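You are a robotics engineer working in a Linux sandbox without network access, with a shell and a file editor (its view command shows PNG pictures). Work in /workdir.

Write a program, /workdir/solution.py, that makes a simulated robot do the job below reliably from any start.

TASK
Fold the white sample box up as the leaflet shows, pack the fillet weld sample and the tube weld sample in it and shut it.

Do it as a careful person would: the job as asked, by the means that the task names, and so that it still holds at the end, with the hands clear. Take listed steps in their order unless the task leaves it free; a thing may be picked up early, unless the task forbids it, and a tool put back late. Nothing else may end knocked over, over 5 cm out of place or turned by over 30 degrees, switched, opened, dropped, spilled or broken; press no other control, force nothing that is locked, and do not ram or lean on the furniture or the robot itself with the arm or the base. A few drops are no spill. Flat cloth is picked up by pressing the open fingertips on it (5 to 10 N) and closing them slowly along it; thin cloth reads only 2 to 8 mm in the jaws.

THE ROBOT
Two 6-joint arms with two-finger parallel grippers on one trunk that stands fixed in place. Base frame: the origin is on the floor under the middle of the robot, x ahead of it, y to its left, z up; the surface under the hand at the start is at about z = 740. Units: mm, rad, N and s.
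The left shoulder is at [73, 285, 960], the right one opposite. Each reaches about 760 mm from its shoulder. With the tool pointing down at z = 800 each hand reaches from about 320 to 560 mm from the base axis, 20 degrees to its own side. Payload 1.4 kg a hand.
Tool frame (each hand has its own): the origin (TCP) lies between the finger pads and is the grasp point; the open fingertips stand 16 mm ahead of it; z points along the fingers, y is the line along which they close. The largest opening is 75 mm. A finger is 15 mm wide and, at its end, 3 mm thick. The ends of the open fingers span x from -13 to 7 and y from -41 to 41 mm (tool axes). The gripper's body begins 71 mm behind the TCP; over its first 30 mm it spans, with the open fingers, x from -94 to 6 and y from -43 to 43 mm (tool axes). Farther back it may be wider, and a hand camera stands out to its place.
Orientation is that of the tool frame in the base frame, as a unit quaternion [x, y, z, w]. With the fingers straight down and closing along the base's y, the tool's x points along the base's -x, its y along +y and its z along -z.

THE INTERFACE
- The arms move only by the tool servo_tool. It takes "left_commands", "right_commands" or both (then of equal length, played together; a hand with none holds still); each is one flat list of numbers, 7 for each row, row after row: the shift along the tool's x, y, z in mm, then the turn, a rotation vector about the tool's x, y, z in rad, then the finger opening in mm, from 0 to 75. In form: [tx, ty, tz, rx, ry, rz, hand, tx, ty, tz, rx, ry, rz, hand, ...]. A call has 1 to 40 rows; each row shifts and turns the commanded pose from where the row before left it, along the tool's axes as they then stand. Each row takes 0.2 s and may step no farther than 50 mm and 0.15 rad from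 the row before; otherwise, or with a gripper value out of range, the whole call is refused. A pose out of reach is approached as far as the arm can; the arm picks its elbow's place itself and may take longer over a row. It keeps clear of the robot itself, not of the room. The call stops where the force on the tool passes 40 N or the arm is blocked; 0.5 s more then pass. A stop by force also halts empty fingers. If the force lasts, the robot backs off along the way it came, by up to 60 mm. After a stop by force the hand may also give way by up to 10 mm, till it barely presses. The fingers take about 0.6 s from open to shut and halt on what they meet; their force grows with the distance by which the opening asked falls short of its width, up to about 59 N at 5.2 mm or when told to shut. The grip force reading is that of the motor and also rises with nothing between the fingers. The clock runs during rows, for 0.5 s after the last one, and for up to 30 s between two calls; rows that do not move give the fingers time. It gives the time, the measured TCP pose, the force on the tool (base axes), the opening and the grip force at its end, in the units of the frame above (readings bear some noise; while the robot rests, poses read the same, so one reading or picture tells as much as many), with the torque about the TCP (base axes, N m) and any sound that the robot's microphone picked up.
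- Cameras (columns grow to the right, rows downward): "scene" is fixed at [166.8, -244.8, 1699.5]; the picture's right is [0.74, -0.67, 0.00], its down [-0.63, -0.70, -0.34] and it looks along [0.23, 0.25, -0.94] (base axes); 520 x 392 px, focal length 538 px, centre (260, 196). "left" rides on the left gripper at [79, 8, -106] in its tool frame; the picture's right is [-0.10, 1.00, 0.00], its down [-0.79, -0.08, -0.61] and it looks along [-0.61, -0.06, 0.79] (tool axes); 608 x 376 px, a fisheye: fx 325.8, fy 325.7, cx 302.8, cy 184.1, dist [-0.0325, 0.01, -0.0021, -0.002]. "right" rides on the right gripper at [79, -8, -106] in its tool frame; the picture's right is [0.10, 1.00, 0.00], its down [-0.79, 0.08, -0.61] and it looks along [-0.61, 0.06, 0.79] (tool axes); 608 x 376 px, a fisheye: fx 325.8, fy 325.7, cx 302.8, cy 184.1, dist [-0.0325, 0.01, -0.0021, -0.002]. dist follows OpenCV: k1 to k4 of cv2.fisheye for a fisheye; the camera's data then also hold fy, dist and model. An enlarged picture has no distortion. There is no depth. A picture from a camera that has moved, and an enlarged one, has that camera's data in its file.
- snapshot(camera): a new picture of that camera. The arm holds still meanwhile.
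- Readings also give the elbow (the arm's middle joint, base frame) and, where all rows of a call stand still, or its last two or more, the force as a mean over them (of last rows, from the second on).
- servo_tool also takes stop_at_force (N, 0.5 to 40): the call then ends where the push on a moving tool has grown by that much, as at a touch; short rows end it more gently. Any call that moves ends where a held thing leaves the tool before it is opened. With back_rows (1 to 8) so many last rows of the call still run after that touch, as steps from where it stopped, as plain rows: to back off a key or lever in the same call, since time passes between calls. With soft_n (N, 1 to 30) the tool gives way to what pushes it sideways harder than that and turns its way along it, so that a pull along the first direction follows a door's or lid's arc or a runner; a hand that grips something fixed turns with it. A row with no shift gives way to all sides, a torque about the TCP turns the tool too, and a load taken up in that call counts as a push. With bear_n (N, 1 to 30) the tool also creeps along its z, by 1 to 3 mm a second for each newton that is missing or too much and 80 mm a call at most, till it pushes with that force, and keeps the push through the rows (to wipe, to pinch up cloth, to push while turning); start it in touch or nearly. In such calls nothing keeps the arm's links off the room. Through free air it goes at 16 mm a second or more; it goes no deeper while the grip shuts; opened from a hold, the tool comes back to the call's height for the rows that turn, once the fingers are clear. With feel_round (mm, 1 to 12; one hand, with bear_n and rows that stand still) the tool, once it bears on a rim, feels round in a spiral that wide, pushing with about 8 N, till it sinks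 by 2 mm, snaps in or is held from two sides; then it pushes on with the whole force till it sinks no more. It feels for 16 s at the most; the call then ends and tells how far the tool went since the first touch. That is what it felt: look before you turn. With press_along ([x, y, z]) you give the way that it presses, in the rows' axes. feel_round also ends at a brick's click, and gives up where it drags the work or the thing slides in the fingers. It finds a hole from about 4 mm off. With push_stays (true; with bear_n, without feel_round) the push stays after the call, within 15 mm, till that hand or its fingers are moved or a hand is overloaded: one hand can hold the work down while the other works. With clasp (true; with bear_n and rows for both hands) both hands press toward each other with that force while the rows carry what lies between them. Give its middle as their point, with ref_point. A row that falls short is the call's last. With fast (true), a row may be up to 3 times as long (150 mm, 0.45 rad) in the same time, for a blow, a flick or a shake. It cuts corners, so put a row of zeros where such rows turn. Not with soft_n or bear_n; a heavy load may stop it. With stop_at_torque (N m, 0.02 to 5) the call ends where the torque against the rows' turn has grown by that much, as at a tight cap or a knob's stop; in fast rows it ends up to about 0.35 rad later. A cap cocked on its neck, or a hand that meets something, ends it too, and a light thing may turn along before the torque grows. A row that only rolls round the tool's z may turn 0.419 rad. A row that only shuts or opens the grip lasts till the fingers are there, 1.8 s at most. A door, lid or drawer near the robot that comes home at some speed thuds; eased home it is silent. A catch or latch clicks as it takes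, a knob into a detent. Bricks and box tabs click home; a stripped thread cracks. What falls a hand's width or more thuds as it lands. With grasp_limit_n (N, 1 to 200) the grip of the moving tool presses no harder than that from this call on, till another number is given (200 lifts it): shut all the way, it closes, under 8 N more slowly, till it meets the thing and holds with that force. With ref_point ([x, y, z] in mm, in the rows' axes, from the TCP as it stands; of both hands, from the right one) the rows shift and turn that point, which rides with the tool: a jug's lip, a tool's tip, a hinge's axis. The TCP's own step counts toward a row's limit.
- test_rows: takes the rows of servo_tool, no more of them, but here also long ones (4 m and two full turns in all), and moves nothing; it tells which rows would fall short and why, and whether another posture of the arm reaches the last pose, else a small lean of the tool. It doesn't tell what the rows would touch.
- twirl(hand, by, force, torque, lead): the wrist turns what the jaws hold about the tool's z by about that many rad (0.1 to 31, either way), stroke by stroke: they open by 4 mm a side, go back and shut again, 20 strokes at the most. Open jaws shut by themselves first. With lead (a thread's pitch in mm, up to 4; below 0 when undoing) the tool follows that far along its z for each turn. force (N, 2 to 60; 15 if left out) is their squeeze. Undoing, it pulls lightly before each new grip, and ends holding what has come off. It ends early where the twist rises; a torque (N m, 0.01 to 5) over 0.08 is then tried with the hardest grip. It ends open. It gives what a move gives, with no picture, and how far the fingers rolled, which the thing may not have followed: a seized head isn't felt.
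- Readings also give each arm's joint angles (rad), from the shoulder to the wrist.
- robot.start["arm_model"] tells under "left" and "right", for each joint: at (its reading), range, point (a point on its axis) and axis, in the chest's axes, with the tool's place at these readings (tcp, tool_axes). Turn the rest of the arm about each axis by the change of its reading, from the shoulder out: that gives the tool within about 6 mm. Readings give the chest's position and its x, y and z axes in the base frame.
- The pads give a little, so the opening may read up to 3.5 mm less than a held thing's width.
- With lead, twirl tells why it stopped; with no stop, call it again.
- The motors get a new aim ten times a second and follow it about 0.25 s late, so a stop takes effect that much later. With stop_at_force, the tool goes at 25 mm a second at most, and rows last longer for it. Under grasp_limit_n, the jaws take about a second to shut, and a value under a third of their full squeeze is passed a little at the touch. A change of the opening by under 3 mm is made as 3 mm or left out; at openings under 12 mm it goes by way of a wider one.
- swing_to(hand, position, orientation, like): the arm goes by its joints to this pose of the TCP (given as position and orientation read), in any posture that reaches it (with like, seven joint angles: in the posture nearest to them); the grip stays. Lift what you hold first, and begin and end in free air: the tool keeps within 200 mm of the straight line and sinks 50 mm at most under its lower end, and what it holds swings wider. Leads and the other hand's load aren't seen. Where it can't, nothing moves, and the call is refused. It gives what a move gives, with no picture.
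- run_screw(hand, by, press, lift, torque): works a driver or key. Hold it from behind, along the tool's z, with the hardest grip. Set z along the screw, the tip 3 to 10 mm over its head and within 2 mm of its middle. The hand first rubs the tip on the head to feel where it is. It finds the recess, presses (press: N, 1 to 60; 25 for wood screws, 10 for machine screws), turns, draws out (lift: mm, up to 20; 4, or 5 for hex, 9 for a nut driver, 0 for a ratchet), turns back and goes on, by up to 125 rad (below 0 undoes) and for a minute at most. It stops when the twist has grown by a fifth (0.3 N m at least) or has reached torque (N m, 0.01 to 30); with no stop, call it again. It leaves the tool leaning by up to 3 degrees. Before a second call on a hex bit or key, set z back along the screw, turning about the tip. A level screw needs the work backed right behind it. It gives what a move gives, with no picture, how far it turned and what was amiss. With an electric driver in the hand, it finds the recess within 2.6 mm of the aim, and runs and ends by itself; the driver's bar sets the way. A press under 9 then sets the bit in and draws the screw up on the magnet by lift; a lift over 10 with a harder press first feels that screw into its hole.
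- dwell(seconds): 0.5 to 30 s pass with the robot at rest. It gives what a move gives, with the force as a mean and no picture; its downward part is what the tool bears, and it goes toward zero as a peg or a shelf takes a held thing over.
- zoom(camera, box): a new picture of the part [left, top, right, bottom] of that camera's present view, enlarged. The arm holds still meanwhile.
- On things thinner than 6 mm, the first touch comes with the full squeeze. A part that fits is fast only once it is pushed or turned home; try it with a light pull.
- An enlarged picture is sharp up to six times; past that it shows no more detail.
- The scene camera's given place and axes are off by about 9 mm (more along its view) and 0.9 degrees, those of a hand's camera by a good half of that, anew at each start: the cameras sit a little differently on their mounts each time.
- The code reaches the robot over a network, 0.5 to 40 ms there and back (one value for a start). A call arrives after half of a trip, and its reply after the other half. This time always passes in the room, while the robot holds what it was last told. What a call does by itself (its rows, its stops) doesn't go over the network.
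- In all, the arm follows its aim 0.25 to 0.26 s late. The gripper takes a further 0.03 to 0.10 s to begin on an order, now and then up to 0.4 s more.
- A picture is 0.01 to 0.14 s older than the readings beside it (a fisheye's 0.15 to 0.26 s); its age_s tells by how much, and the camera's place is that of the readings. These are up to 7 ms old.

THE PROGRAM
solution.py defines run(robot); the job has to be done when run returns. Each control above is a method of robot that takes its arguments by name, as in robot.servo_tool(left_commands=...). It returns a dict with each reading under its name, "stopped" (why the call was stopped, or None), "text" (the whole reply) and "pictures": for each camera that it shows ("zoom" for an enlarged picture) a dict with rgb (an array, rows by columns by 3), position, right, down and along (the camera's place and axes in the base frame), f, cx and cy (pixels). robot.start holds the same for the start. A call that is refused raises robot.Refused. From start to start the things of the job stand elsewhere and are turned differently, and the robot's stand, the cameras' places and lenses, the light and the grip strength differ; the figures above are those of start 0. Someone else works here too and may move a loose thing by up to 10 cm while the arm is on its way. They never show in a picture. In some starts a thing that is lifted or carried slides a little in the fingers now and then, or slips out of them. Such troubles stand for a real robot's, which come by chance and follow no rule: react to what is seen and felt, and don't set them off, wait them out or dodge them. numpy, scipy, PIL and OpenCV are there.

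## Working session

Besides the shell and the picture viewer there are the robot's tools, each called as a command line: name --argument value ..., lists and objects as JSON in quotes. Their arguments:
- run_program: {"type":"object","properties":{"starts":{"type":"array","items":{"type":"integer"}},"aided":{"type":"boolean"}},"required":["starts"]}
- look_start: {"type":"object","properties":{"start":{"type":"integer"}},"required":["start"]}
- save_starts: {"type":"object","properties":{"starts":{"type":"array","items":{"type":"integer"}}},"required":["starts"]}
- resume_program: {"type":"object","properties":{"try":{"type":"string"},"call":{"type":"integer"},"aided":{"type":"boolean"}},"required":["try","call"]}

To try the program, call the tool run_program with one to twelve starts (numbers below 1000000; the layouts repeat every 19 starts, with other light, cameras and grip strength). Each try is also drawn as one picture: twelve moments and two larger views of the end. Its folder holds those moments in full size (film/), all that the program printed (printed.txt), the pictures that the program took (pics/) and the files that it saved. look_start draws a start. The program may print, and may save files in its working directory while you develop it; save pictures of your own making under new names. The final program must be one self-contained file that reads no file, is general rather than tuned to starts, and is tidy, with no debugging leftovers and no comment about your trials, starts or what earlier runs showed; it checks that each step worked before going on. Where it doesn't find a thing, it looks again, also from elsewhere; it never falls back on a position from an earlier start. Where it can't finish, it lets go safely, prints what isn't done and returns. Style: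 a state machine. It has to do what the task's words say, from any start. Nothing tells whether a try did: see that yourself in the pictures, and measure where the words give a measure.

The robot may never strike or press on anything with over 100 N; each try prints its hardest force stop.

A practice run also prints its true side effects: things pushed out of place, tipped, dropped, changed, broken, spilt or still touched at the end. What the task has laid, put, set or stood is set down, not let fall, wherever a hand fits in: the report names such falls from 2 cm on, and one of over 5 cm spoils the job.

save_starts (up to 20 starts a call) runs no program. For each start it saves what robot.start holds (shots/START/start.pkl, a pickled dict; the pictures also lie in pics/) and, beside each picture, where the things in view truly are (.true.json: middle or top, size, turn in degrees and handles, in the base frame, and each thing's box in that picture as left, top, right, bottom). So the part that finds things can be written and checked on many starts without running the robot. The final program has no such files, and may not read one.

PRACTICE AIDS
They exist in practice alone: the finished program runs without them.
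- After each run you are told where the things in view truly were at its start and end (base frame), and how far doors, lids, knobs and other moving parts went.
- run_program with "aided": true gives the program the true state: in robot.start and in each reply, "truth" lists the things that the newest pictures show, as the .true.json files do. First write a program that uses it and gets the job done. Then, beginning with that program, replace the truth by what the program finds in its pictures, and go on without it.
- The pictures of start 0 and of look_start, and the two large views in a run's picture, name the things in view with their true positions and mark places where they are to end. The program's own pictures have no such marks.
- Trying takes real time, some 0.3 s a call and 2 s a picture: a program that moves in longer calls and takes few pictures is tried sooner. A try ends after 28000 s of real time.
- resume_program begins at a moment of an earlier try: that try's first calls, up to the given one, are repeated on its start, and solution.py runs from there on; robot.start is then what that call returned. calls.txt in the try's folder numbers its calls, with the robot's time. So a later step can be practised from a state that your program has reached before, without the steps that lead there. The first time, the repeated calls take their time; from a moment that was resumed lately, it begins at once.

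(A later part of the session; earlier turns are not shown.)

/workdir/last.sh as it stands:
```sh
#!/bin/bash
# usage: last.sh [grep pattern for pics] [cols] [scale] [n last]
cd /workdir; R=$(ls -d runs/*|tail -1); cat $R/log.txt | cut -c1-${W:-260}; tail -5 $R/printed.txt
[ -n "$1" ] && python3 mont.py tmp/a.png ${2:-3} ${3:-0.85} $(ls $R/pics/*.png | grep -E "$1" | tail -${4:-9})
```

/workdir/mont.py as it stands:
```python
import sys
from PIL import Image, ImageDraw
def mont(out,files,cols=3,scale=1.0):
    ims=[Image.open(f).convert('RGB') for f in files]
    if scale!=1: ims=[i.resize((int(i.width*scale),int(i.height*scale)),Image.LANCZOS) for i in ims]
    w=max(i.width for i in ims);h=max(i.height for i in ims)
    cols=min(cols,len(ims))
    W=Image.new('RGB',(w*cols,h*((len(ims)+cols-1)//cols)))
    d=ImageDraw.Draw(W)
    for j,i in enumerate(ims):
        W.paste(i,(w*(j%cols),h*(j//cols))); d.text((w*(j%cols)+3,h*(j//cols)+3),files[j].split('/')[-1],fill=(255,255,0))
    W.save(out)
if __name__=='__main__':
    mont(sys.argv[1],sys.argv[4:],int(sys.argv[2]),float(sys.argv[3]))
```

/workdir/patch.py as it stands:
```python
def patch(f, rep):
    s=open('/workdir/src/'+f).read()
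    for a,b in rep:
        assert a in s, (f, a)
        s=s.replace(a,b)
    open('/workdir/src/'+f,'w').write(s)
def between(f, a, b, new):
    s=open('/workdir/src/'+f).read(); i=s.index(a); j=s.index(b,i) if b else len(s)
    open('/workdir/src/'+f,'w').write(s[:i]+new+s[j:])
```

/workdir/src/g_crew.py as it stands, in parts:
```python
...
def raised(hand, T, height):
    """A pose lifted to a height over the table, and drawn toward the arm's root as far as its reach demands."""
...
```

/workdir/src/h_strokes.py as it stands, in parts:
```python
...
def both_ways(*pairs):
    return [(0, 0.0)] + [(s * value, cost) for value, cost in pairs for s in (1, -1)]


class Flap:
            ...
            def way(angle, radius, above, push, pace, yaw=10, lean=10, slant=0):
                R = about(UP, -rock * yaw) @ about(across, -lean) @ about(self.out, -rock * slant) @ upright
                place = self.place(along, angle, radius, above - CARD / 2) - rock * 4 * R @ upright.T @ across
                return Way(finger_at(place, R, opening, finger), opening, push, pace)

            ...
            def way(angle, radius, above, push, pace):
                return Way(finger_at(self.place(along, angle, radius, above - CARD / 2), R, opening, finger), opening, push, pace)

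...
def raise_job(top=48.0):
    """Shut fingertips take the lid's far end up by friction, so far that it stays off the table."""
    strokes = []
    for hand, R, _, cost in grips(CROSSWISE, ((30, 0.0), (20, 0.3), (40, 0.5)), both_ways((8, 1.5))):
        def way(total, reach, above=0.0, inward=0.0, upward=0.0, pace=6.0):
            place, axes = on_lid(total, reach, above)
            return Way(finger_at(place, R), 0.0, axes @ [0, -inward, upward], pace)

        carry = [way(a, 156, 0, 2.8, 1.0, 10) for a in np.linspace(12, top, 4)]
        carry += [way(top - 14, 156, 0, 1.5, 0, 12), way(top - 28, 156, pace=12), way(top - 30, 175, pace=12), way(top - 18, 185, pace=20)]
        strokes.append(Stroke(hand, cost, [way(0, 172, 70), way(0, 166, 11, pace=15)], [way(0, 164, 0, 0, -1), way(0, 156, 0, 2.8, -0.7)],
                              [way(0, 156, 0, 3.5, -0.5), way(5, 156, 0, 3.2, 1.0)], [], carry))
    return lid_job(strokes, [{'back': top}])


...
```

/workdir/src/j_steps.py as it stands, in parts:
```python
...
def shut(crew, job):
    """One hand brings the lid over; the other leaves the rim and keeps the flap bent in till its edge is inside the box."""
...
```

resume_program --try "064_start1" --call 415 --aided true

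```text
start 1: the program ran to its end; ended at 918 s after 89 calls; force stops 0; side effects: none; picture: runs/068_start1/film.png
truly, at the start (base frame, mm): white sample box middle [375.0, 14.0, 741.0], turned 35.0 degrees; fillet weld sample middle [452.0, -250.0, 749.0], turned 143.0 degrees; white sample box inside top [374.0, 16.0, 743.0], turned 35.0 degrees; tube weld sample middle [317.0, -239.0, 751.0], turned -115.0 degrees; white sample box left back ear middle [227.0, 41.0, 741.0], turned to 0.0 degrees (shut 90.0, open 0.0); white sample box back wall middle [311.0, 105.0, 741.0], turned to -0.0 degrees (shut 90.0, open 0.0); white sample box left side middle [289.0, -47.0, 741.0], turned to -0.0 degrees (shut 90.0, open 0.0); white sample box left lid wing middle [171.0, 139.0, 741.0], turned to 0.0 degrees (shut 90.0, open 0.0); white sample box lid middle [249.0, 191.0, 741.0], turned to 0.0 degrees (shut 90.0, open 0.0); white sample box right back ear middle [398.0, 163.0, 741.0], turned to 0.0 degrees (shut 90.0, open 0.0); white sample box left front ear middle [351.0, -134.0, 741.0], turned to -0.0 degrees (shut 90.0, open 0.0); white sample box right side middle [461.0, 76.0, 741.0], turned to -0.0 degrees (shut 90.0, open 0.0); white sample box front wall middle [439.0, -76.0, 741.0], turned to -0.0 degrees (shut 90.0, open 0.0); white sample box right lid wing middle [324.0, 248.0, 741.0], turned to 0.0 degrees (shut 90.0, open 0.0); white sample box wall top middle [458.0, -102.0, 741.0], turned to -0.0 degrees (shut 90.0, open 0.0); white sample box inner wall middle [476.0, -128.0, 741.0], turned to -0.0 degrees (shut 90.0, open 0.0)
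truly, at the end (base frame, mm): white sample box middle [317.0, -167.0, 741.0], turned -31.0 degrees; fillet weld sample middle [294.0, -194.0, 752.0], turned -32.0 degrees; tube weld sample middle [333.0, -135.0, 754.0], turned 149.0 degrees; white sample box wall top middle [276.0, -234.0, 800.0], turned to 85.6 degrees (shut 90.0, open 0.0); white sample box front wall middle [275.0, -237.0, 771.0], turned to 89.5 degrees (shut 90.0, open 0.0); white sample box lid flap middle [280.0, -228.0, 773.0], turned to 88.9 degrees (shut 90.0, open 0.0); white sample box inner wall middle [278.0, -231.0, 771.0], turned to 93.7 degrees (shut 90.0, open 0.0); white sample box right front ear middle [317.0, -259.0, 771.0], turned to 89.6 degrees (shut 90.0, open 0.0); white sample box lid middle [320.0, -162.0, 799.0], turned to 91.2 degrees (shut 90.0, open 0.0); white sample box right lid wing middle [380.0, -203.0, 776.0], turned to 88.5 degrees (shut 90.0, open 0.0); white sample box left lid wing middle [256.0, -128.0, 776.0], turned to 88.2 degrees (shut 90.0, open 0.0); white sample box right side middle [383.0, -207.0, 771.0], turned to 89.3 degrees (shut 90.0, open 0.0); white sample box left side middle [251.0, -127.0, 771.0], turned to 89.3 degrees (shut 90.0, open 0.0); white sample box back wall middle [359.0, -97.0, 771.0], turned to 89.4 degrees (shut 90.0, open 0.0); white sample box right back ear middle [398.0, -124.0, 771.0], turned to 89.6 degrees (shut 90.0, open 0.0); white sample box left back ear middle [317.0, -75.0, 771.0], turned to 89.6 degrees (shut 90.0, open 0.0)
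truly, parts that move: white sample box left back ear turns from 90 (shut) to 0 (open) degrees: 0 at the start, 0 to 93.7 on the way, 89.6 at the end; white sample box back wall turns from 90 (shut) to 0 (open) degrees: -0 at the start, -0.4 to 90.4 on the way, 89.4 at the end; white sample box left side turns from 90 (shut) to 0 (open) degrees: -0 at the start, -0 to 89.3 on the way, 89.3 at the end; white sample box left lid wing turns from 90 (shut) to 0 (open) degrees: 0 at the start, 0 to 88.2 on the way, 88.2 at the end; white sample box lid turns from 90 (shut) to 0 (open) degrees: 0 at the start, -0.1 to 91.2 on the way, 91.2 at the end; white sample box right back ear turns from 90 (shut) to 0 (open) degrees: 0 at the start, 0 to 90.8 on the way, 89.6 at the end; white sample box left front ear turns from 90 (shut) to 0 (open) degrees: -0 at the start, -0 to 90.1 on the way, 90.1 at the end; white sample box right side turns from 90 (shut) to 0 (open) degrees: -0 at the start, -0 to 89.6 on the way, 89.3 at the end
```

```bash
cd /workdir; W=170 ./last.sh "zoom|right" 3 0.7 3 | grep -v "  look\|RESEED"
```

```text
JOB flap margin 0.0 call 427 t None
stroke left z[  0  -2 -10] x[-10   2   0] hold [-35. 180.] z[ -2   3 -10] felt [ -0.  -2. -19.]
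CKPT flap call 440 S+=89 S-=89 be+=91 be-=94 F=90 T=86 I=94 w+=88 w-=87 fl=73 box=317,-168,742,-31,0
JOB back margin 0.0 call 452 t None
stroke left z[ 1 -5 -9] x[-10  -1  -1] hold [  0. -78.] z[ 0  5 -8] felt [-1. -2. -8.]
   . l tip [  1.8 298.9  50.2] w 0 miss [ -1   6 -37] felt [  3  -2 -10] | fe+=90 fe-=90 F=90 fl=88 box=317,-168,741,-31,0
   . l tip [ -0.5 310.9   1.8] w 0 miss [ 0 -7 -1] felt [ 0 -1  1] | fl=73
   . l tip [ -0.5 310.5   2.1] w 0 miss [ 0 -1 -1] felt [ 1 -3  3] | 
   . l tip [ -0.2 310.2   2.4] w 0 miss [ 0 -1 -1] felt [ 1 -3  2] | 
   . l tip [ -0.  308.3   2.6] w 0 miss [ 0  1 -1] felt [ 1 -4  2] | 
   . l tip [ -0.6 299.3   3.1] w 0 miss [ 0  8 -2] felt [ 0 -3  2] | box=317,-167,741,-31,0
   . l tip [  0.1 296.8   3.4] w 0 miss [ 0  1 -2] felt [ 0 -5  0] | fl=76
   . l tip [ -1.  297.2   6.1] w 0 miss [ 1 -2 14] felt [-1 -3  5] | fl=77
   . l tip [ -2.5 299.2  42.4] w 0 miss [ 2 -4 17] felt [-1  1  7] | L=4 fl=75
JOB back margin 0.0 call 468 t None
stroke left z[ 1 -3 -9] x[-10   0  -1] hold [  0. -78.] z[ 0  5 -8] felt [-1. -2. -7.]
   . l tip [ -3.  311.7   2.4] w 0 miss [ 3 -5 10] felt [ 0 -1  6] | L=-0 fl=73
   . l tip [  2.5 304.7   3.5] w 0 miss [-2 -1 -2] felt [ 0  0 -1] | fl=78
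   . l tip [  2.  296.6   3.2] w 0 miss [-2  6 -2] felt [-1 -2 -1] | fl=85
   . l tip [  2.3 295.3  23.5] w 0 miss [-2  0 -3] felt [ 0 -4 -1] | L=3 fl=80
   . l tip [  0.9 293.5 124.5] w 0 miss [-1 -1 -1] felt [-1  0 -1] | L=13 fl=74
CKPT raised call 476 S+=89 S-=89 be-=94 fe+=90 fe-=90 F=90 T=86 I=94 L=13 w+=88 w-=87 fl=74
JOB back margin 0.0 call 480 t None
stroke left z[ 2 -7 -7] x[-10  -2  -2] hold [  0. -78.] z[ 0  5 -8] felt [-2. -3. -5.]
   . l tip [ -2.7   3.9 132.4] w 0 miss [ 3  4 -5] felt [ 0  0 -2] | B=90 L=49
   . r tip [  -3.5 -111.8   96. ] w 0 miss [ 4 -2 -2] felt [ 0 -3  3] | F=90
   . l tip [ -3.6  -8.3 107.1] w 0 miss [4 2 1] felt [ 0  0 -1] | L=65
   . l tip [ -3.4  -8.1 106. ] w 0 miss [3 2 2] felt [ 0  1 -1] | 
   . l tip [ -1.8  -7.3 106.4] w 0 miss [2 1 1] felt [0 1 0] | 
   . r tip [ -7.1 -66.6  95.1] w 0 miss [ 7 -5 -3] felt [ 1 -4  4] | L=66 fl=104
   & l tip [ -2.6  -8.1 100.5] w 0 miss [ 2 -1  1] felt [ 0  0 -1] | B=87 L=73 w-=88
   & r tip [ -4.5 -65.6  85.2] w 0 miss [ 4 -6 -4] felt [ 1 -3  4] | 
   & l tip [ -2.5 -10.1  94.3] w 0 miss [ 2 -2  1] felt [ 0 -1 -1] | be-=89 L=77 fl=105
   & r tip [ -5.3 -65.9  76.9] w 0 miss [ 5 -6 -3] felt [ 1 -4  5] | 
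   & l tip [ -2.6 -12.9  86.7] w 0 miss [ 2 -2  0] felt [ 0 -1 -2] | L=80 fl=102
   & r tip [ -6.9 -69.2  74.7] w 0 miss [ 7 -6 -2] felt [ 1 -5  6] | 
   . r tip [  -2.3 -119.2  120.7] w 0 miss [ 2 -2  0] felt [-1 -1  0] | fl=94
   . l tip [ -4.5 -17.5  68.4] w 0 miss [ 4 -4  7] felt [ 0  0 -2] | B=89 L=89 fl=91
   . l tip [ -0.4 -21.5  71.9] w 0 miss [0 0 3] felt [0 0 1] | 
   . l tip [  3.  -24.4  76.9] w 0 miss [-3  3 -2] felt [-1  1  1] | be+=90
   . l tip [  3.7 -28.1  69.5] w 0 miss [-3  1 -7] felt [0 0 0] | 
   . l tip [  0.7 -27.1  64.1] w 0 miss [-1  1 -2] felt [-1  1 -2] | L=91 fl=89
   . l tip [  1.  -26.3 126. ] w 0 miss [-1  0 -4] felt [-1  1  0] | 
CKPT shut call 502 S+=89 S-=89 be-=90 fe+=90 F=90 T=86 I=94 B=89 L=91 w+=88 w-=88 fl=89
S+=89 S-=89 be+=90 fe+=90 F=90 T=86 I=94 B=89 L=91 w+=88 w-=88 fl=89
```

```bash
cd /workdir
cat > /tmp/p.py <<'EOF'
import sys; sys.path.insert(0, '/workdir')
from patch import *
patch('h_strokes.py', [("((30, 0.0), (20, 0.3), (40, 0.5)), both_ways((8, 1.5))", "((40, 0.0), (30, 0.5)), both_ways((8, 1.5))"),
("[way(0, 172, 70), way(0, 166, 11, pace=15)]", "[way(0, 198, 70), way(0, 190, 14, pace=15), way(0, 167, 8, pace=8)]")])
EOF
python3 /tmp/p.py; cat src/c_model.py src/d_fit.py src/e_world.py
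```

```text
TABLE = 740.0
CARD = 3.0


def mirrored(points):
    return [(-x, y) for x, y in points]


def flipped(points):
    return [(x, -y) for x, y in points]


def whole(half):
    return half + mirrored(half)[::-1]


SIDE_SHAPE = [(76.5, -78.2), (135.0, -78.2), (135.0, 78.2), (76.5, 78.2)]
EAR_SHAPE = [(79.7, 78.2), (132.7, 78.2), (132.7, 118.0), (122.5, 137.4), (79.7, 137.4)]
WING_SHAPE = [(72.0, 145.2), (82.0, 147.2), (92.0, 153.7), (102.0, 165.0), (112.0, 180.0), (122.3, 200.0), (122.3, 266.0), (72.0, 285.5)]
# name: (parent, a point of the crease, its axis, the outline on the flat blank)
PANELS = {
    'base': (None, None, None, whole([(76.5, -81.5), (76.5, 81.5)])),
    'side+': ('base', (76.5, 0), (0, -1), SIDE_SHAPE),
    'side-': ('base', (-76.5, 0), (0, 1), mirrored(SIDE_SHAPE)),
    'back ear+': ('side+', (0, 78.2), (1, 0), EAR_SHAPE),
    'back ear-': ('side-', (0, 78.2), (1, 0), mirrored(EAR_SHAPE)),
    'front ear+': ('side+', (0, -78.2), (-1, 0), flipped(EAR_SHAPE)),
    'front ear-': ('side-', (0, -78.2), (-1, 0), flipped(mirrored(EAR_SHAPE))),
    'front': ('base', (0, -81.5), (-1, 0), whole([(78.0, -139.8), (78.0, -81.5)])),
    'top': ('front', (0, -139.8), (-1, 0), whole([(74.0, -146.5), (74.0, -139.8)])),
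    'inner': ('top', (0, -146.5), (-1, 0), whole([(71.0, -202.0), (74.0, -146.5)])),
    'back': ('base', (0, 81.5), (1, 0), whole([(76.5, 81.5), (76.5, 139.8)])),
    'lid': ('back', (0, 139.8), (1, 0), whole([(72.0, 139.8), (72.0, 293.0)])),
    'wing+': ('lid', (72.0, 0), (0, -1), WING_SHAPE),
    'wing-': ('lid', (-72.0, 0), (0, 1), mirrored(WING_SHAPE)),
    'flap': ('lid', (0, 293.0), (1, 0), whole([(67.0, 293.0), (55.5, 341.5)])),
}


def panel_poses(angles):
    """Where each panel of the flat blank (mid-plane at z = 0) lies in the box frame, for crease angles in degrees."""
    poses = {}
    for name, (parent, point, axis, _) in PANELS.items():
        if parent is None:
            poses[name] = pose(p=(0, 0, CARD / 2))
        else:
            R = rot(np.array([*axis, 0.0]) * math.radians(angles.get(name, 0.0)))
            p = np.array([*point, 0.0])
            poses[name] = poses[parent] @ pose(R, p - R @ p)
    return poses


class Camera:
    """A picture with its lens."""

    def __init__(self, picture):
        self.rgb = np.asarray(picture['rgb'])
        axes = np.column_stack([picture['right'], picture['down'], picture['along']])
        u, _, vt = np.linalg.svd(axes)
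        self.T = pose(u @ vt, picture['position'])
        self.f = np.array([picture['f'], picture.get('fy', picture['f'])], float)
        self.centre = np.array([picture['cx'], picture['cy']], float) - 0.5
        self.dist = np.asarray(picture['dist'], float) if picture.get('model') == 'fisheye' else None
        self.size = np.array(self.rgb.shape[1::-1])

    def pixels(self, P):
        """Pixels of points given in the camera's frame."""
        if self.dist is None:
            return self.centre + self.f * P[..., :2] / np.maximum(P[..., 2:], 1e-3)
        r = np.maximum(np.hypot(P[..., 0], P[..., 1]), 1e-9)
        t = np.minimum(np.arctan2(r, P[..., 2]), 1.4)
        k, s = self.dist, t * t
        return self.centre + self.f * P[..., :2] * (t * (1 + s * (k[0] + s * (k[1] + s * (k[2] + s * k[3])))) / r)[..., None]

    def rays(self, uv):
        """Unit rays, in the camera's frame, through pixels."""
        m = (np.asarray(uv, float) - self.centre) / self.f
        if self.dist is None:
            d = np.concatenate([m, np.ones_like(m[..., :1])], -1)
            return d / np.linalg.norm(d, axis=-1, keepdims=True)
        r = np.maximum(np.linalg.norm(m, axis=-1), 1e-9)
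        t, k = r.copy(), self.dist
        for _ in range(8):
            s = t * t
            t = r / (1 + s * (k[0] + s * (k[1] + s * (k[2] + s * k[3]))))
        return np.concatenate([m * (np.sin(t) / r)[..., None], np.cos(t)[..., None]], -1)


NAMES = list(PANELS)
CREASES = NAMES[1:]
SLOTS = [[(s * 24.0, -77.0), (s * 24.0, -72.4), (s * 60.8, -72.4), (s * 60.8, -77.0)][::s] for s in (1, -1)]
TABS = [(-59.0, -26.0), (26.0, 59.0)]


def anticlockwise(points):
    p = np.array(points, float)
    area = np.sum(p[:, 0] * np.roll(p[:, 1], -1) - p[:, 1] * np.roll(p[:, 0], -1))
    return p if area > 0 else p[::-1]


OUTLINES = [anticlockwise(PANELS[n][3]) for n in NAMES]


def depth_inside(outline, xy):
    """How far points lie inside a convex outline (below zero: outside)."""
    side = np.roll(outline, -1, 0) - outline
    normal = np.column_stack([-side[:, 1], side[:, 0]]) / np.linalg.norm(side, axis=1)[:, None]
    return (xy @ normal.T - np.sum(outline * normal, 1)).min(-1)


def edge_samples(spacing=3.0):
    """Points along the cut edges of the blank: panel, place and outward normal."""
    loops = list(enumerate(OUTLINES)) + [(0, anticlockwise(s)[::-1]) for s in SLOTS]
    panel, place, normal = [], [], []
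    for k, loop in loops:
        for a, b in zip(loop, np.roll(loop, -1, 0)):
            length = np.linalg.norm(b - a)
            count = max(1, int(length / spacing))
            out = np.array([b[1] - a[1], a[0] - b[0]]) / length
            for p in a + np.outer((np.arange(count) + 0.5) / count, b - a):
                if any(depth_inside(o, p + 0.6 * out) > 0 for j, o in enumerate(OUTLINES) if j != k):
                    continue
                if NAMES[k] == 'inner' and out[1] < -0.9 and any(lo < p[0] < hi for lo, hi in TABS):
                    p = p + 2.5 * out
                panel.append(k), place.append(p), normal.append(out)
    return np.array(panel), np.array(place), np.array(normal)


EDGE_PANEL, EDGE_PLACE, EDGE_NORMAL = edge_samples()


def moved_by(crease, name):
    while name is not None and name != crease:
        name = PANELS[name][0]
    return name == crease


MOVED = np.array([[moved_by(c, n) for n in NAMES] for c in CREASES])


def hidden_by_panels(eye, points, own, poses):
    hidden = np.zeros(len(points), bool)
    for k, T in enumerate(poses):
        back = inv(T)
        e, p = apply(back, eye), apply(back, points)
        crossing = (e[2] * p[:, 2] < 0) & (np.abs(p[:, 2]) > 0.3) & (own != k)
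        if crossing.any():
            s = e[2] / (e[2] - p[crossing, 2])
            hit = e[:2] + s[:, None] * (p[crossing, :2] - e[:2])
            hidden[crossing] |= depth_inside(OUTLINES[k], hit) > -1.5
    return hidden


def gripper_hulls(opening):
    """Convex pieces that cover the fingers and the body, in the tool frame."""
    pieces = []
    for s in (1, -1):
        rings = [(16, -13, 7, 3.5), (-8, -24, 7, 9), (-62, -75, 7, 33)]
        corners = [[(x, s * (opening / 2 + y), z) for x in (lo, hi) for y in (0, thick)] for z, lo, hi, thick in rings]
        pieces += [corners[0] + corners[1], corners[1] + corners[2]]
    reach = max(45, opening / 2 + 36)
    pieces.append([(x, y, z) for x in (-94, 7) for y in (-reach, reach) for z in (-64, -100)])
    return [np.array(p, float) for p in pieces]


def arm_hulls(hand, tool, opening):
    """Convex pieces that cover a whole arm, in the base frame."""
    cube = np.array([(x, y, z) for x in (-1, 1) for y in (-1, 1) for z in (-1, 1)], float)
    lens = np.array([85.0, 8.0 * SIDE[hand], -112.0])
    pieces = gripper_hulls(opening) + [cube * (40, 40, 50) + (-CRANK, 0, -140), cube * 18 + lens,
                                       np.vstack([cube * 7 + lens, cube * 7 + (-10, 0, -125)])]
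    points = joint_axes(hand, tool)[0]
    links = [np.vstack([points[i] + cube * r, points[i + 1] + cube * r]) for i, r in ((0, 50), (1, 42), (2, 38), (3, 45))]
    return [apply(tool, p) for p in pieces] + links


def hull_mask(cam, hulls, margin):
    """Pixels covered by convex pieces given in the camera's frame."""
    mask = np.zeros(cam.size[::-1], np.uint8)
    for P in hulls:
        i, j = np.triu_indices(len(P), 1)
        dense = np.concatenate([P[i] + s * (P[j] - P[i]) for s in (0, 0.25, 0.5, 0.75, 1)])
        dense = dense[dense[:, 2] > 5]
        if len(dense) > 2:
            uv = np.clip(cam.pixels(dense), -4000, 4000)
            cv2.fillConvexPoly(mask, cv2.convexHull(np.round(uv).astype(np.int32)), 1)
    return cv2.dilate(mask, np.ones((2 * margin + 1,) * 2, np.uint8)) > 0


def sample(image, uv):
    uv = np.asarray(uv, np.float32)
    flat = uv.reshape(-1, 2)
    pad = -len(flat) % 256
    grid = np.concatenate([flat, np.zeros((pad, 2), np.float32)]).reshape(-1, 256, 2)
    out = cv2.remap(image, grid[..., 0], grid[..., 1], cv2.INTER_LINEAR, borderMode=cv2.BORDER_REPLICATE)
    return out.reshape(-1, *image.shape[2:])[:len(flat)].reshape(uv.shape[:-1] + image.shape[2:])


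class View:
    """A picture made ready for fitting; read is the tool's pose by the readings, for a hand's camera."""

    def __init__(self, name, cam, read=None):
        self.name, self.cam, self.read = name, cam, read
        smooth = cv2.GaussianBlur(cam.rgb.astype(np.float32), (0, 0), 0.8)
        self.white = np.log(smooth[..., 2] + 25.0)
        self.usable = np.zeros(cam.size[::-1], np.float32)
        self.usable[3:-3, 3:-3] = 1


def box_pose(x):
    return pose(rot([0, 0, x[2]]), [x[0], x[1], TABLE])


def project_edges(view, C, state):
    """The visible edge samples in a view: index, pixel, normal in the picture, and Jacobians along that normal."""
    B = box_pose(state)
    frames = panel_poses(dict(zip(CREASES, state[3:])))
    poses = np.array([B @ frames[n] for n in NAMES])
    eye = C[:3, 3]
    height = np.einsum('ki,ki->k', eye - poses[:, :3, 3], poses[:, :3, 2])
    M = poses[EDGE_PANEL]
    local = np.column_stack([EDGE_PLACE, CARD / 2 * np.sign(height)[EDGE_PANEL]])
    P = np.einsum('nij,nj->ni', M[:, :3, :3], local) + M[:, :3, 3]
    Q = (P - eye) @ C[:3, :3]
    uv = view.cam.pixels(Q)
    index = np.flatnonzero((Q[:, 2] > 10) & (sample(view.usable, uv) > 0.99))
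    index = index[~hidden_by_panels(eye, P[index], EDGE_PANEL[index], poses)]
    P, Q, uv, M = P[index], Q[index], uv[index], M[index]
    D = np.stack([view.cam.pixels(Q + 0.1 * C[k, :3]) - uv for k in range(3)], -1) / 0.1
    out = np.einsum('nij,nj->ni', M[:, :3, :2], EDGE_NORMAL[index])
    along = np.einsum('nij,nj->ni', D, cross(M[:, :3, 2], out))
    length = np.linalg.norm(along, axis=1)
    normal = np.column_stack([along[:, 1], -along[:, 0]]) / np.maximum(length, 1e-9)[:, None]
    normal *= np.sign(np.einsum('ni,nij,nj->n', normal, D, out))[:, None]
    g = np.einsum('ni,nij->nj', normal, D)
    J_view = -np.column_stack([g, cross(P - eye, g)])
    J_state = np.zeros((len(P), 3 + len(CREASES)))
    J_state[:, :2] = g[:, :2]
    J_state[:, 2] = cross(P - B[:3, 3], g)[:, 2]
    for c, name in enumerate(CREASES):
        _, point, axis, _ = PANELS[name]
        T = poses[c + 1]
        lever = cross(T[:3, :2] @ axis, P - apply(T, [*point, 0.0]))
        J_state[:, 3 + c] = np.sum(lever * g, 1) * MOVED[c, EDGE_PANEL[index]] * math.pi / 180
    return index, uv, normal, J_view, J_state, np.minimum(1.0, length)


def edge_profiles(view, uv, normal, reach):
    """The drop in whiteness across each edge sample, for every whole-pixel offset up to reach."""
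    offsets = np.arange(-reach - 2, reach + 3)
    line = uv[:, None] + offsets[None, :, None] * normal[:, None]
    white, usable = sample(view.white, line), sample(view.usable, line) > 0.99
    return (white[:, :-2] - white[:, 2:]) * usable[:, :-2] * usable[:, 2:]


def nearest_edges(view, uv, normal, reach):
    drop = edge_profiles(view, uv, normal, reach)
    offsets = np.arange(-reach, reach + 1)
    mid = drop[:, 1:-1]
    peak = (mid >= drop[:, :-2]) & (mid > drop[:, 2:]) & (mid > 0.06)
    merit = peak * np.minimum(mid, 0.2) * np.exp(-0.5 * (offsets / (0.7 * reach)) ** 2)
    best, n = merit.argmax(1), np.arange(len(uv))
    a, b, c = drop[n, best], drop[n, best + 1], drop[n, best + 2]
    shift = offsets[best] + 0.5 * (a - c) / np.minimum(a - 2 * b + c, -1e-6) * (merit[n, best] > 0)
    return shift, np.minimum(1.0, b / 0.15) * (merit[n, best] > 0)


# The filter's state: the box, its creases, the scene camera's error and, for each arm, its errors.
BOX, ANGLES, SCENE = slice(0, 3), slice(3, 17), slice(17, 23)
ARM = {'left': 23, 'right': 51}
OFFSET, SAG, FOOT, MOUNT, PLAY = 0, 6, 10, 16, 22
ARM_SIGMA = np.array([0.02, 0.02, 0.02, 0.04, 0.03, 0.03] + [0.002, 0.002, 0.015, 0.01] + [4.0] * 3 + [0.012] * 3
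                     + [3.5] * 3 + [0.006] * 3 + [0.0035, 0.003, 0.003, 0.009, 0.006, 0.006])
SCENE_SIGMA = np.array([8.0, 8.0, 12.0, 0.012, 0.012, 0.012])
TIP_CORNER = np.array([6.0, 38.8, 16.0])
SETTLE = (14, 10, 7, 5, 4, 3, 3)


def skew(v):
    return np.array([[0, -v[2], v[1]], [v[2], 0, -v[0]], [-v[1], v[0], 0]])


def joint_slip(hand, q, x, play):
    """How far the joints truly stand from their readings, and the weight's torque on the four that it bends."""
    e = x[ARM[hand]:ARM[hand] + len(ARM_SIGMA)]
    T, points, axes = arm_at(hand, q)
    p = np.moveaxis(points, -2, 0)
    masses = (((p[1] + p[2]) / 2, 1.4, 1), ((p[2] + p[3]) / 2, 1.0, 2), (p[4], 0.6, 3), (p[4] + 66 * T[..., :3, 2], 0.8, 5))
    load = np.stack([sum(-9.81e-3 * m * dot(cross(c - p[j], UP), axes[..., j, :]) for c, m, last in masses if last >= j)
                     for j in range(1, 5)], -1)
    slip = e[OFFSET:SAG] + play * e[PLAY:] + 0 * q
    slip[..., 1:5] += e[SAG:FOOT] * load
    return slip, load


def foot_error(hand, x):
    e = x[ARM[hand] + FOOT:ARM[hand] + MOUNT]
    return pose(p=e[:3]) @ turned_about(ROOT * [1, SIDE[hand], 1], e[3:])


def arm_truth(hand, read, x, play=1.0):
    """The true tool pose for a read one, and how a point riding on the tool moves with the arm's errors."""
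    q = joints_for(hand, read)[0]
    slip, load = joint_slip(hand, q, x, play)
    points, axes = arm_at(hand, q)[1:]

    def jacobian(at):
        J = np.zeros((6, len(ARM_SIGMA)))
        J[:, OFFSET:SAG] = np.vstack([cross(axes, at - points).T, axes.T])
        J[:, SAG:FOOT] = J[:, 1:5] * load
        J[:, FOOT:MOUNT] = np.eye(6)
        J[:3, FOOT + 3:MOUNT] = -skew(at - points[0])
        J[:, PLAY:] = J[:, OFFSET:SAG] * play
        return J

    return foot_error(hand, x) @ arm_at(hand, q + slip)[0], jacobian


class Belief:
    """A mean and a covariance, with how well they explained the last pictures."""

    def __init__(self, x, P):
        self.x, self.P = x.copy(), P.copy()
        self.seen, self.matched = np.zeros(len(NAMES)), np.zeros(len(NAMES))
        self.share = self.score = 0.0

    def loosen(self, index, sigma, value=None):
        """Adds doubt to one entry; with a value, starts it afresh."""
        if value is not None:
            self.x[index] = value
            self.P[index, :] = self.P[:, index] = 0
        self.P[index, index] += sigma ** 2

    def panel_share(self, name):
        k = NAMES.index(name)
        return self.matched[k] / max(self.seen[k], 1.0)


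class World:
    """What is known of the box and of the robot's own errors, kept up from pictures."""

    def __init__(self, rig):
        self.rig = rig
        sigma = np.concatenate([[200.0, 200.0, 1.0], np.full(14, 0.3), SCENE_SIGMA, ARM_SIGMA, ARM_SIGMA])
        self.belief = Belief(np.zeros(len(sigma)), np.diag(sigma ** 2))
        self.mount = {h: pose(aim([-0.6095, -0.0598 * SIDE[h], 0.7906], [-0.787, -0.0767 * SIDE[h], -0.6124]),
                              [79.4, 7.8 * SIDE[h], -106.3]) for h in HANDS}
        self.last_look = {h: rig.at[h].copy() for h in HANDS}
        self.clutter = np.zeros((0, 3))

    @property
    def box(self):
        return box_pose(self.belief.x)

    @property
    def angles(self):
        return dict(zip(CREASES, self.belief.x[ANGLES]))

    def expect(self, crease, value, sigma):
        self.belief.loosen(3 + CREASES.index(crease), sigma, value)

    def nudged(self, mm, degrees):
        """The box may have moved by about this much."""
        for index, sigma in enumerate((mm, mm, math.radians(degrees))):
            self.belief.loosen(index, sigma)

    def free_for(self, places):
        return (places[:, 0] > 280) & (places[:, 0] < 540) & (places[:, 1] > -200) & (places[:, 1] < 200)

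    def kept_play(self, hand, read):
        step = inv(self.last_look[hand]) @ read
        return 0.8 * math.exp(-np.linalg.norm(step[:3, 3]) / 150 - np.linalg.norm(rotvec(step[:3, :3])) / 0.6)

    def tool(self, hand, read=None):
        read = self.rig.at[hand] if read is None else read
        return arm_truth(hand, read, self.belief.x, self.kept_play(hand, read))[0]

    def joints(self, hand, T, play=0.0):
        """The joint readings at which the tool truly stands at T, and the arm's stretch left."""
        true, stretch = joints_for(hand, inv(foot_error(hand, self.belief.x)) @ T)
        q = true - joint_slip(hand, true, self.belief.x, play)[0]
        return true - joint_slip(hand, q, self.belief.x, play)[0], stretch

    def reading_for(self, hand, T):
        """The pose that the readings show when the tool truly stands at T."""
        rough = arm_at(hand, self.joints(hand, T)[0])[0]
        return arm_at(hand, self.joints(hand, T, self.kept_play(hand, rough))[0])[0]

    def camera(self, view, x):
        """The true place of a view's camera, and its twist by the state."""
        J = np.zeros((6, len(x)))
        if view.read is None:
            J[:, SCENE] = np.eye(6)
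            e, T = x[SCENE], view.cam.T
            return pose(rot(e[3:]) @ T[:3, :3], T[:3, 3] + e[:3]), J
        first = ARM[view.name]
        tool, jacobian = arm_truth(view.name, view.read, x)
        C = tool @ self.true_mount(view.name, x)
        J[:, first:first + len(ARM_SIGMA)] = jacobian(C[:3, 3])
        J[:3, first + MOUNT:first + MOUNT + 3] = J[3:, first + MOUNT + 3:first + PLAY] = tool[:3, :3]
        return C, J

    def true_mount(self, hand, x):
        e, M = x[ARM[hand] + MOUNT:ARM[hand] + PLAY], self.mount[hand]
        return pose(rot(e[3:]) @ M[:3, :3], M[:3, 3] + e[:3])

    def view(self, name, picture):
        """Prepares a picture: notes the hand's pose and blanks out what the robot hides."""
        cam, b = Camera(picture), self.belief
        view = View(name, cam, None if name == 'scene' else cam.T @ inv(self.mount[name]))
        if view.read is not None:
            kept = self.kept_play(name, view.read)
            part = slice(ARM[name] + PLAY, ARM[name] + len(ARM_SIGMA))
            b.x[part] *= kept
            b.P[part, :] *= kept
            b.P[:, part] *= kept
            b.P[part, part] += (1 - kept ** 2) * np.diag(ARM_SIGMA[PLAY:] ** 2)
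            self.last_look[name] = view.read
        back = inv(self.camera(view, b.x)[0])
        for h in HANDS:
            if h == name:
                hulls = [apply(inv(self.true_mount(h, b.x)), p) for p in gripper_hulls(self.rig.width[h])]
            else:
                hulls = [apply(back, p) for p in arm_hulls(h, self.tool(h), self.rig.width[h])]
            view.usable[hull_mask(cam, hulls, 4)] = 0
        return view

    def fit(self, views, prior, start=None, reaches=SETTLE):
        """The belief after laying the model's edges on those in the views."""
        x = (prior.x if start is None else start).copy()
        root = np.linalg.cholesky(prior.P + 1e-12 * np.eye(len(x)))
        information = np.eye(len(x))
        for reach in reaches:
            rows = []
            for view in views:
                C, twist = self.camera(view, x)
                index, uv, normal, J_view, J_state, density = project_edges(view, C, x[:17])
                if len(index):
                    shift, strength = nearest_edges(view, uv, normal, reach)
                    J = J_view @ twist
                    J[:, :17] += J_state
                    rows.append((J @ root, shift, strength * density))
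            if not rows:
                break
            J, shift, weight = (np.concatenate(part) for part in zip(*rows))
            pull = np.linalg.solve(root, prior.x - x)
            step = np.zeros(len(x))
            for width in (0.6 * reach, 0.4 * reach, 0.25 * reach):
                w = weight / (1 + ((shift - J @ step) / width) ** 2) ** 2 / (2.0 + 0.3 * reach * reach)
                information = np.eye(len(x)) + (J.T * w) @ J
                step = np.linalg.solve(information, pull + J.T @ (w * shift))
            x += root @ step
        result = Belief(x, root @ np.linalg.solve(information, root.T))
        result.P = (result.P + result.P.T) / 2
        for view in views:
            index, uv, normal, _, _, density = project_edges(view, self.camera(view, x)[0], x[:17])
            if len(index):
                shift, strength = nearest_edges(view, uv, normal, 3)
                hit = density * strength * np.exp(-0.5 * (shift / 1.2) ** 2)
                result.seen += np.bincount(EDGE_PANEL[index], density, len(NAMES))
                result.matched += np.bincount(EDGE_PANEL[index], hit, len(NAMES))
        result.share = result.matched.sum() / max(result.seen.sum(), 1.0)
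        surprise = np.sum(np.linalg.solve(root, x - prior.x) ** 2)
        result.score = result.matched.sum() - 0.3 * result.seen.sum() - 0.5 * surprise
        return result

    def see_fingertips(self, hand, picture):
        """Finds how the hand's camera sits from where the open fingertips show; True if both did."""
        cam, b = Camera(picture), self.belief
        corners = np.array([TIP_CORNER * [1, s, 1] + [0, s * (self.rig.width[hand] - 75) / 2, 0] for s in (1, -1)])

        def shown(x):
            return cam.pixels(apply(inv(self.true_mount(hand, x)), corners))

        found = [fingertip(cam.rgb, uv) for uv in shown(b.x)]
        if any(tip is None for tip in found):
            return False
        J = np.zeros((4, len(b.x)))
        for k in range(ARM[hand] + MOUNT, ARM[hand] + PLAY):
            step = 1e-3 * np.eye(len(b.x))[k]
            J[:, k] = (shown(b.x + step) - shown(b.x)).ravel() / 1e-3
        miss = (np.array(found) - shown(b.x)).ravel()
        S = J @ b.P @ J.T + 0.6 ** 2 * np.eye(4)
        if miss @ np.linalg.solve(S, miss) > 25:
            return False
        gain = b.P @ J.T @ np.linalg.inv(S)
        b.x += gain @ miss
        b.P -= gain @ S @ gain.T
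        return True


def fingertip(rgb, near, reach=30):
    """The point of the dark finger that rises into the window round near, or None."""
    left, top = int(near[0]) - reach, int(near[1]) - reach
    zoom = 4
    grey = cv2.resize(rgb[top:top + 2 * reach + 20, left:left + 2 * reach, 0].astype(np.float32), None,
                      fx=zoom, fy=zoom, interpolation=cv2.INTER_CUBIC)
    dark, light = np.percentile(grey[-20 * zoom:], 15), np.median(grey[:reach * zoom])
    if light < 1.6 * dark + 15:
        return None
    count, labels, stats, _ = cv2.connectedComponentsWithStats((grey < (dark + light) / 2).astype(np.uint8))
    rising = [k for k in range(1, count) if stats[k, 1] + stats[k, 3] == len(grey) and stats[k, 1] > 2 * zoom]
    if not rising:
        return None
    k = max(rising, key=lambda k: stats[k, 4])
    row = stats[k, 1]
    widths = [np.sum(labels[min(row + d * zoom, len(grey) - 1)] == k) / zoom for d in (2, 12)]
    if not (3 < widths[0] < 12 and 9 < widths[1] < 24):
        return None
    column = np.flatnonzero(labels[row + zoom] == k).mean()
    return np.array([left + (column + 0.5) / zoom - 0.5, top + row / zoom - 0.5])
```

```bash
cd /workdir; ls shots/0 shots/0/pics; cat viz.py; cat last.sh; cat > /tmp/m.py <<'EOF'
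import cv2, numpy as np, glob
ims=[]
for k in (0,3,6,7,10,11,13,14,18):
    im=cv2.imread(glob.glob('/workdir/shots/%d/pics/*scene.png'%k)[0]); cv2.putText(im,str(k),(5,20),0,0.7,(0,255,255),2); ims.append(im)
cv2.imwrite('/workdir/tmp/a.png', np.vstack([np.hstack(ims[i:i+3]) for i in (0,3,6)]))
EOF
python3 /tmp/m.py
```

```text
shots/0:
pics
start.pkl

shots/0/pics:
000_left.json
000_left.png
000_left.true.json
000_right.json
000_right.png
000_right.true.json
000_scene.json
000_scene.png
000_scene.true.json
import sys,pickle,glob,re
src=''.join(open(f).read() for f in sorted(glob.glob('/workdir/src/[a-y]_*.py')))
exec(compile(src,'lib','exec'))
np.set_printoptions(precision=1,suppress=True,linewidth=200)
TN={'side+':'right side','side-':'left side','back ear+':'right back ear','back ear-':'left back ear','front ear+':'right front ear','front ear-':'left front ear','front':'front wall','top':'wall top','inner':'inner wall','back':'back wall','lid':'lid','wing+':'right lid wing','wing-':'left lid wing','flap':'lid flap'}
def tstate(th):
    b=th['white sample box']
    return pose(rot([0,0,math.radians(b['yaw'])]),[*b['centre'][:2],740]),{k:th[v]['now'] for k,v in TN.items() if v in th}
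def draw(cam,CB,ang,img=None,col=(0,255,0),s=1):
    """CB: box -> camera"""
    if img is None: img=cv2.resize(cam.rgb,None,fx=s,fy=s,interpolation=cv2.INTER_CUBIC)
    for n,T in panel_poses(ang).items():
        o=np.array(PANELS[n][3]);M=CB@T
        z=1.5*np.sign(inv(M)[2,3])
        pts=np.concatenate([np.linspace(o[i],o[(i+1)%len(o)],12) for i in range(len(o))])
        P=apply(M,np.c_[pts,np.full(len(pts),z)])
        uv=(cam.pixels(P)+.5)*s-.5
        if (P[:,2]>-20).all(): cv2.polylines(img,[np.round(uv*16).astype(np.int32)],True,col,1,cv2.LINE_AA,4)
    return img
def sheet(ims,cols,out='/workdir/tmp/a.png',scale=1,labels=None):
    h=max(i.shape[0] for i in ims);w=max(i.shape[1] for i in ims);cols=min(cols,len(ims))
    W=np.zeros((h*((len(ims)+cols-1)//cols),w*cols,3),np.uint8)
    for j,i in enumerate(ims):
        W[h*(j//cols):h*(j//cols)+i.shape[0],w*(j%cols):w*(j%cols)+i.shape[1]]=i
        if labels: cv2.putText(W,str(labels[j]),(w*(j%cols)+4,h*(j//cols)+16),0,0.55,(255,255,0),1,cv2.LINE_AA)
    if scale!=1: W=cv2.resize(W,None,fx=scale,fy=scale,interpolation=cv2.INTER_AREA)
    cv2.imwrite(out,W[...,::-1])
#!/bin/bash
# usage: last.sh [grep pattern for pics] [cols] [scale] [n last]
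cd /workdir; R=$(ls -d runs/*|tail -1); cat $R/log.txt | cut -c1-${W:-260}; tail -5 $R/printed.txt
[ -n "$1" ] && python3 mont.py tmp/a.png ${2:-3} ${3:-0.85} $(ls $R/pics/*.png | grep -E "$1" | tail -${4:-9})
```

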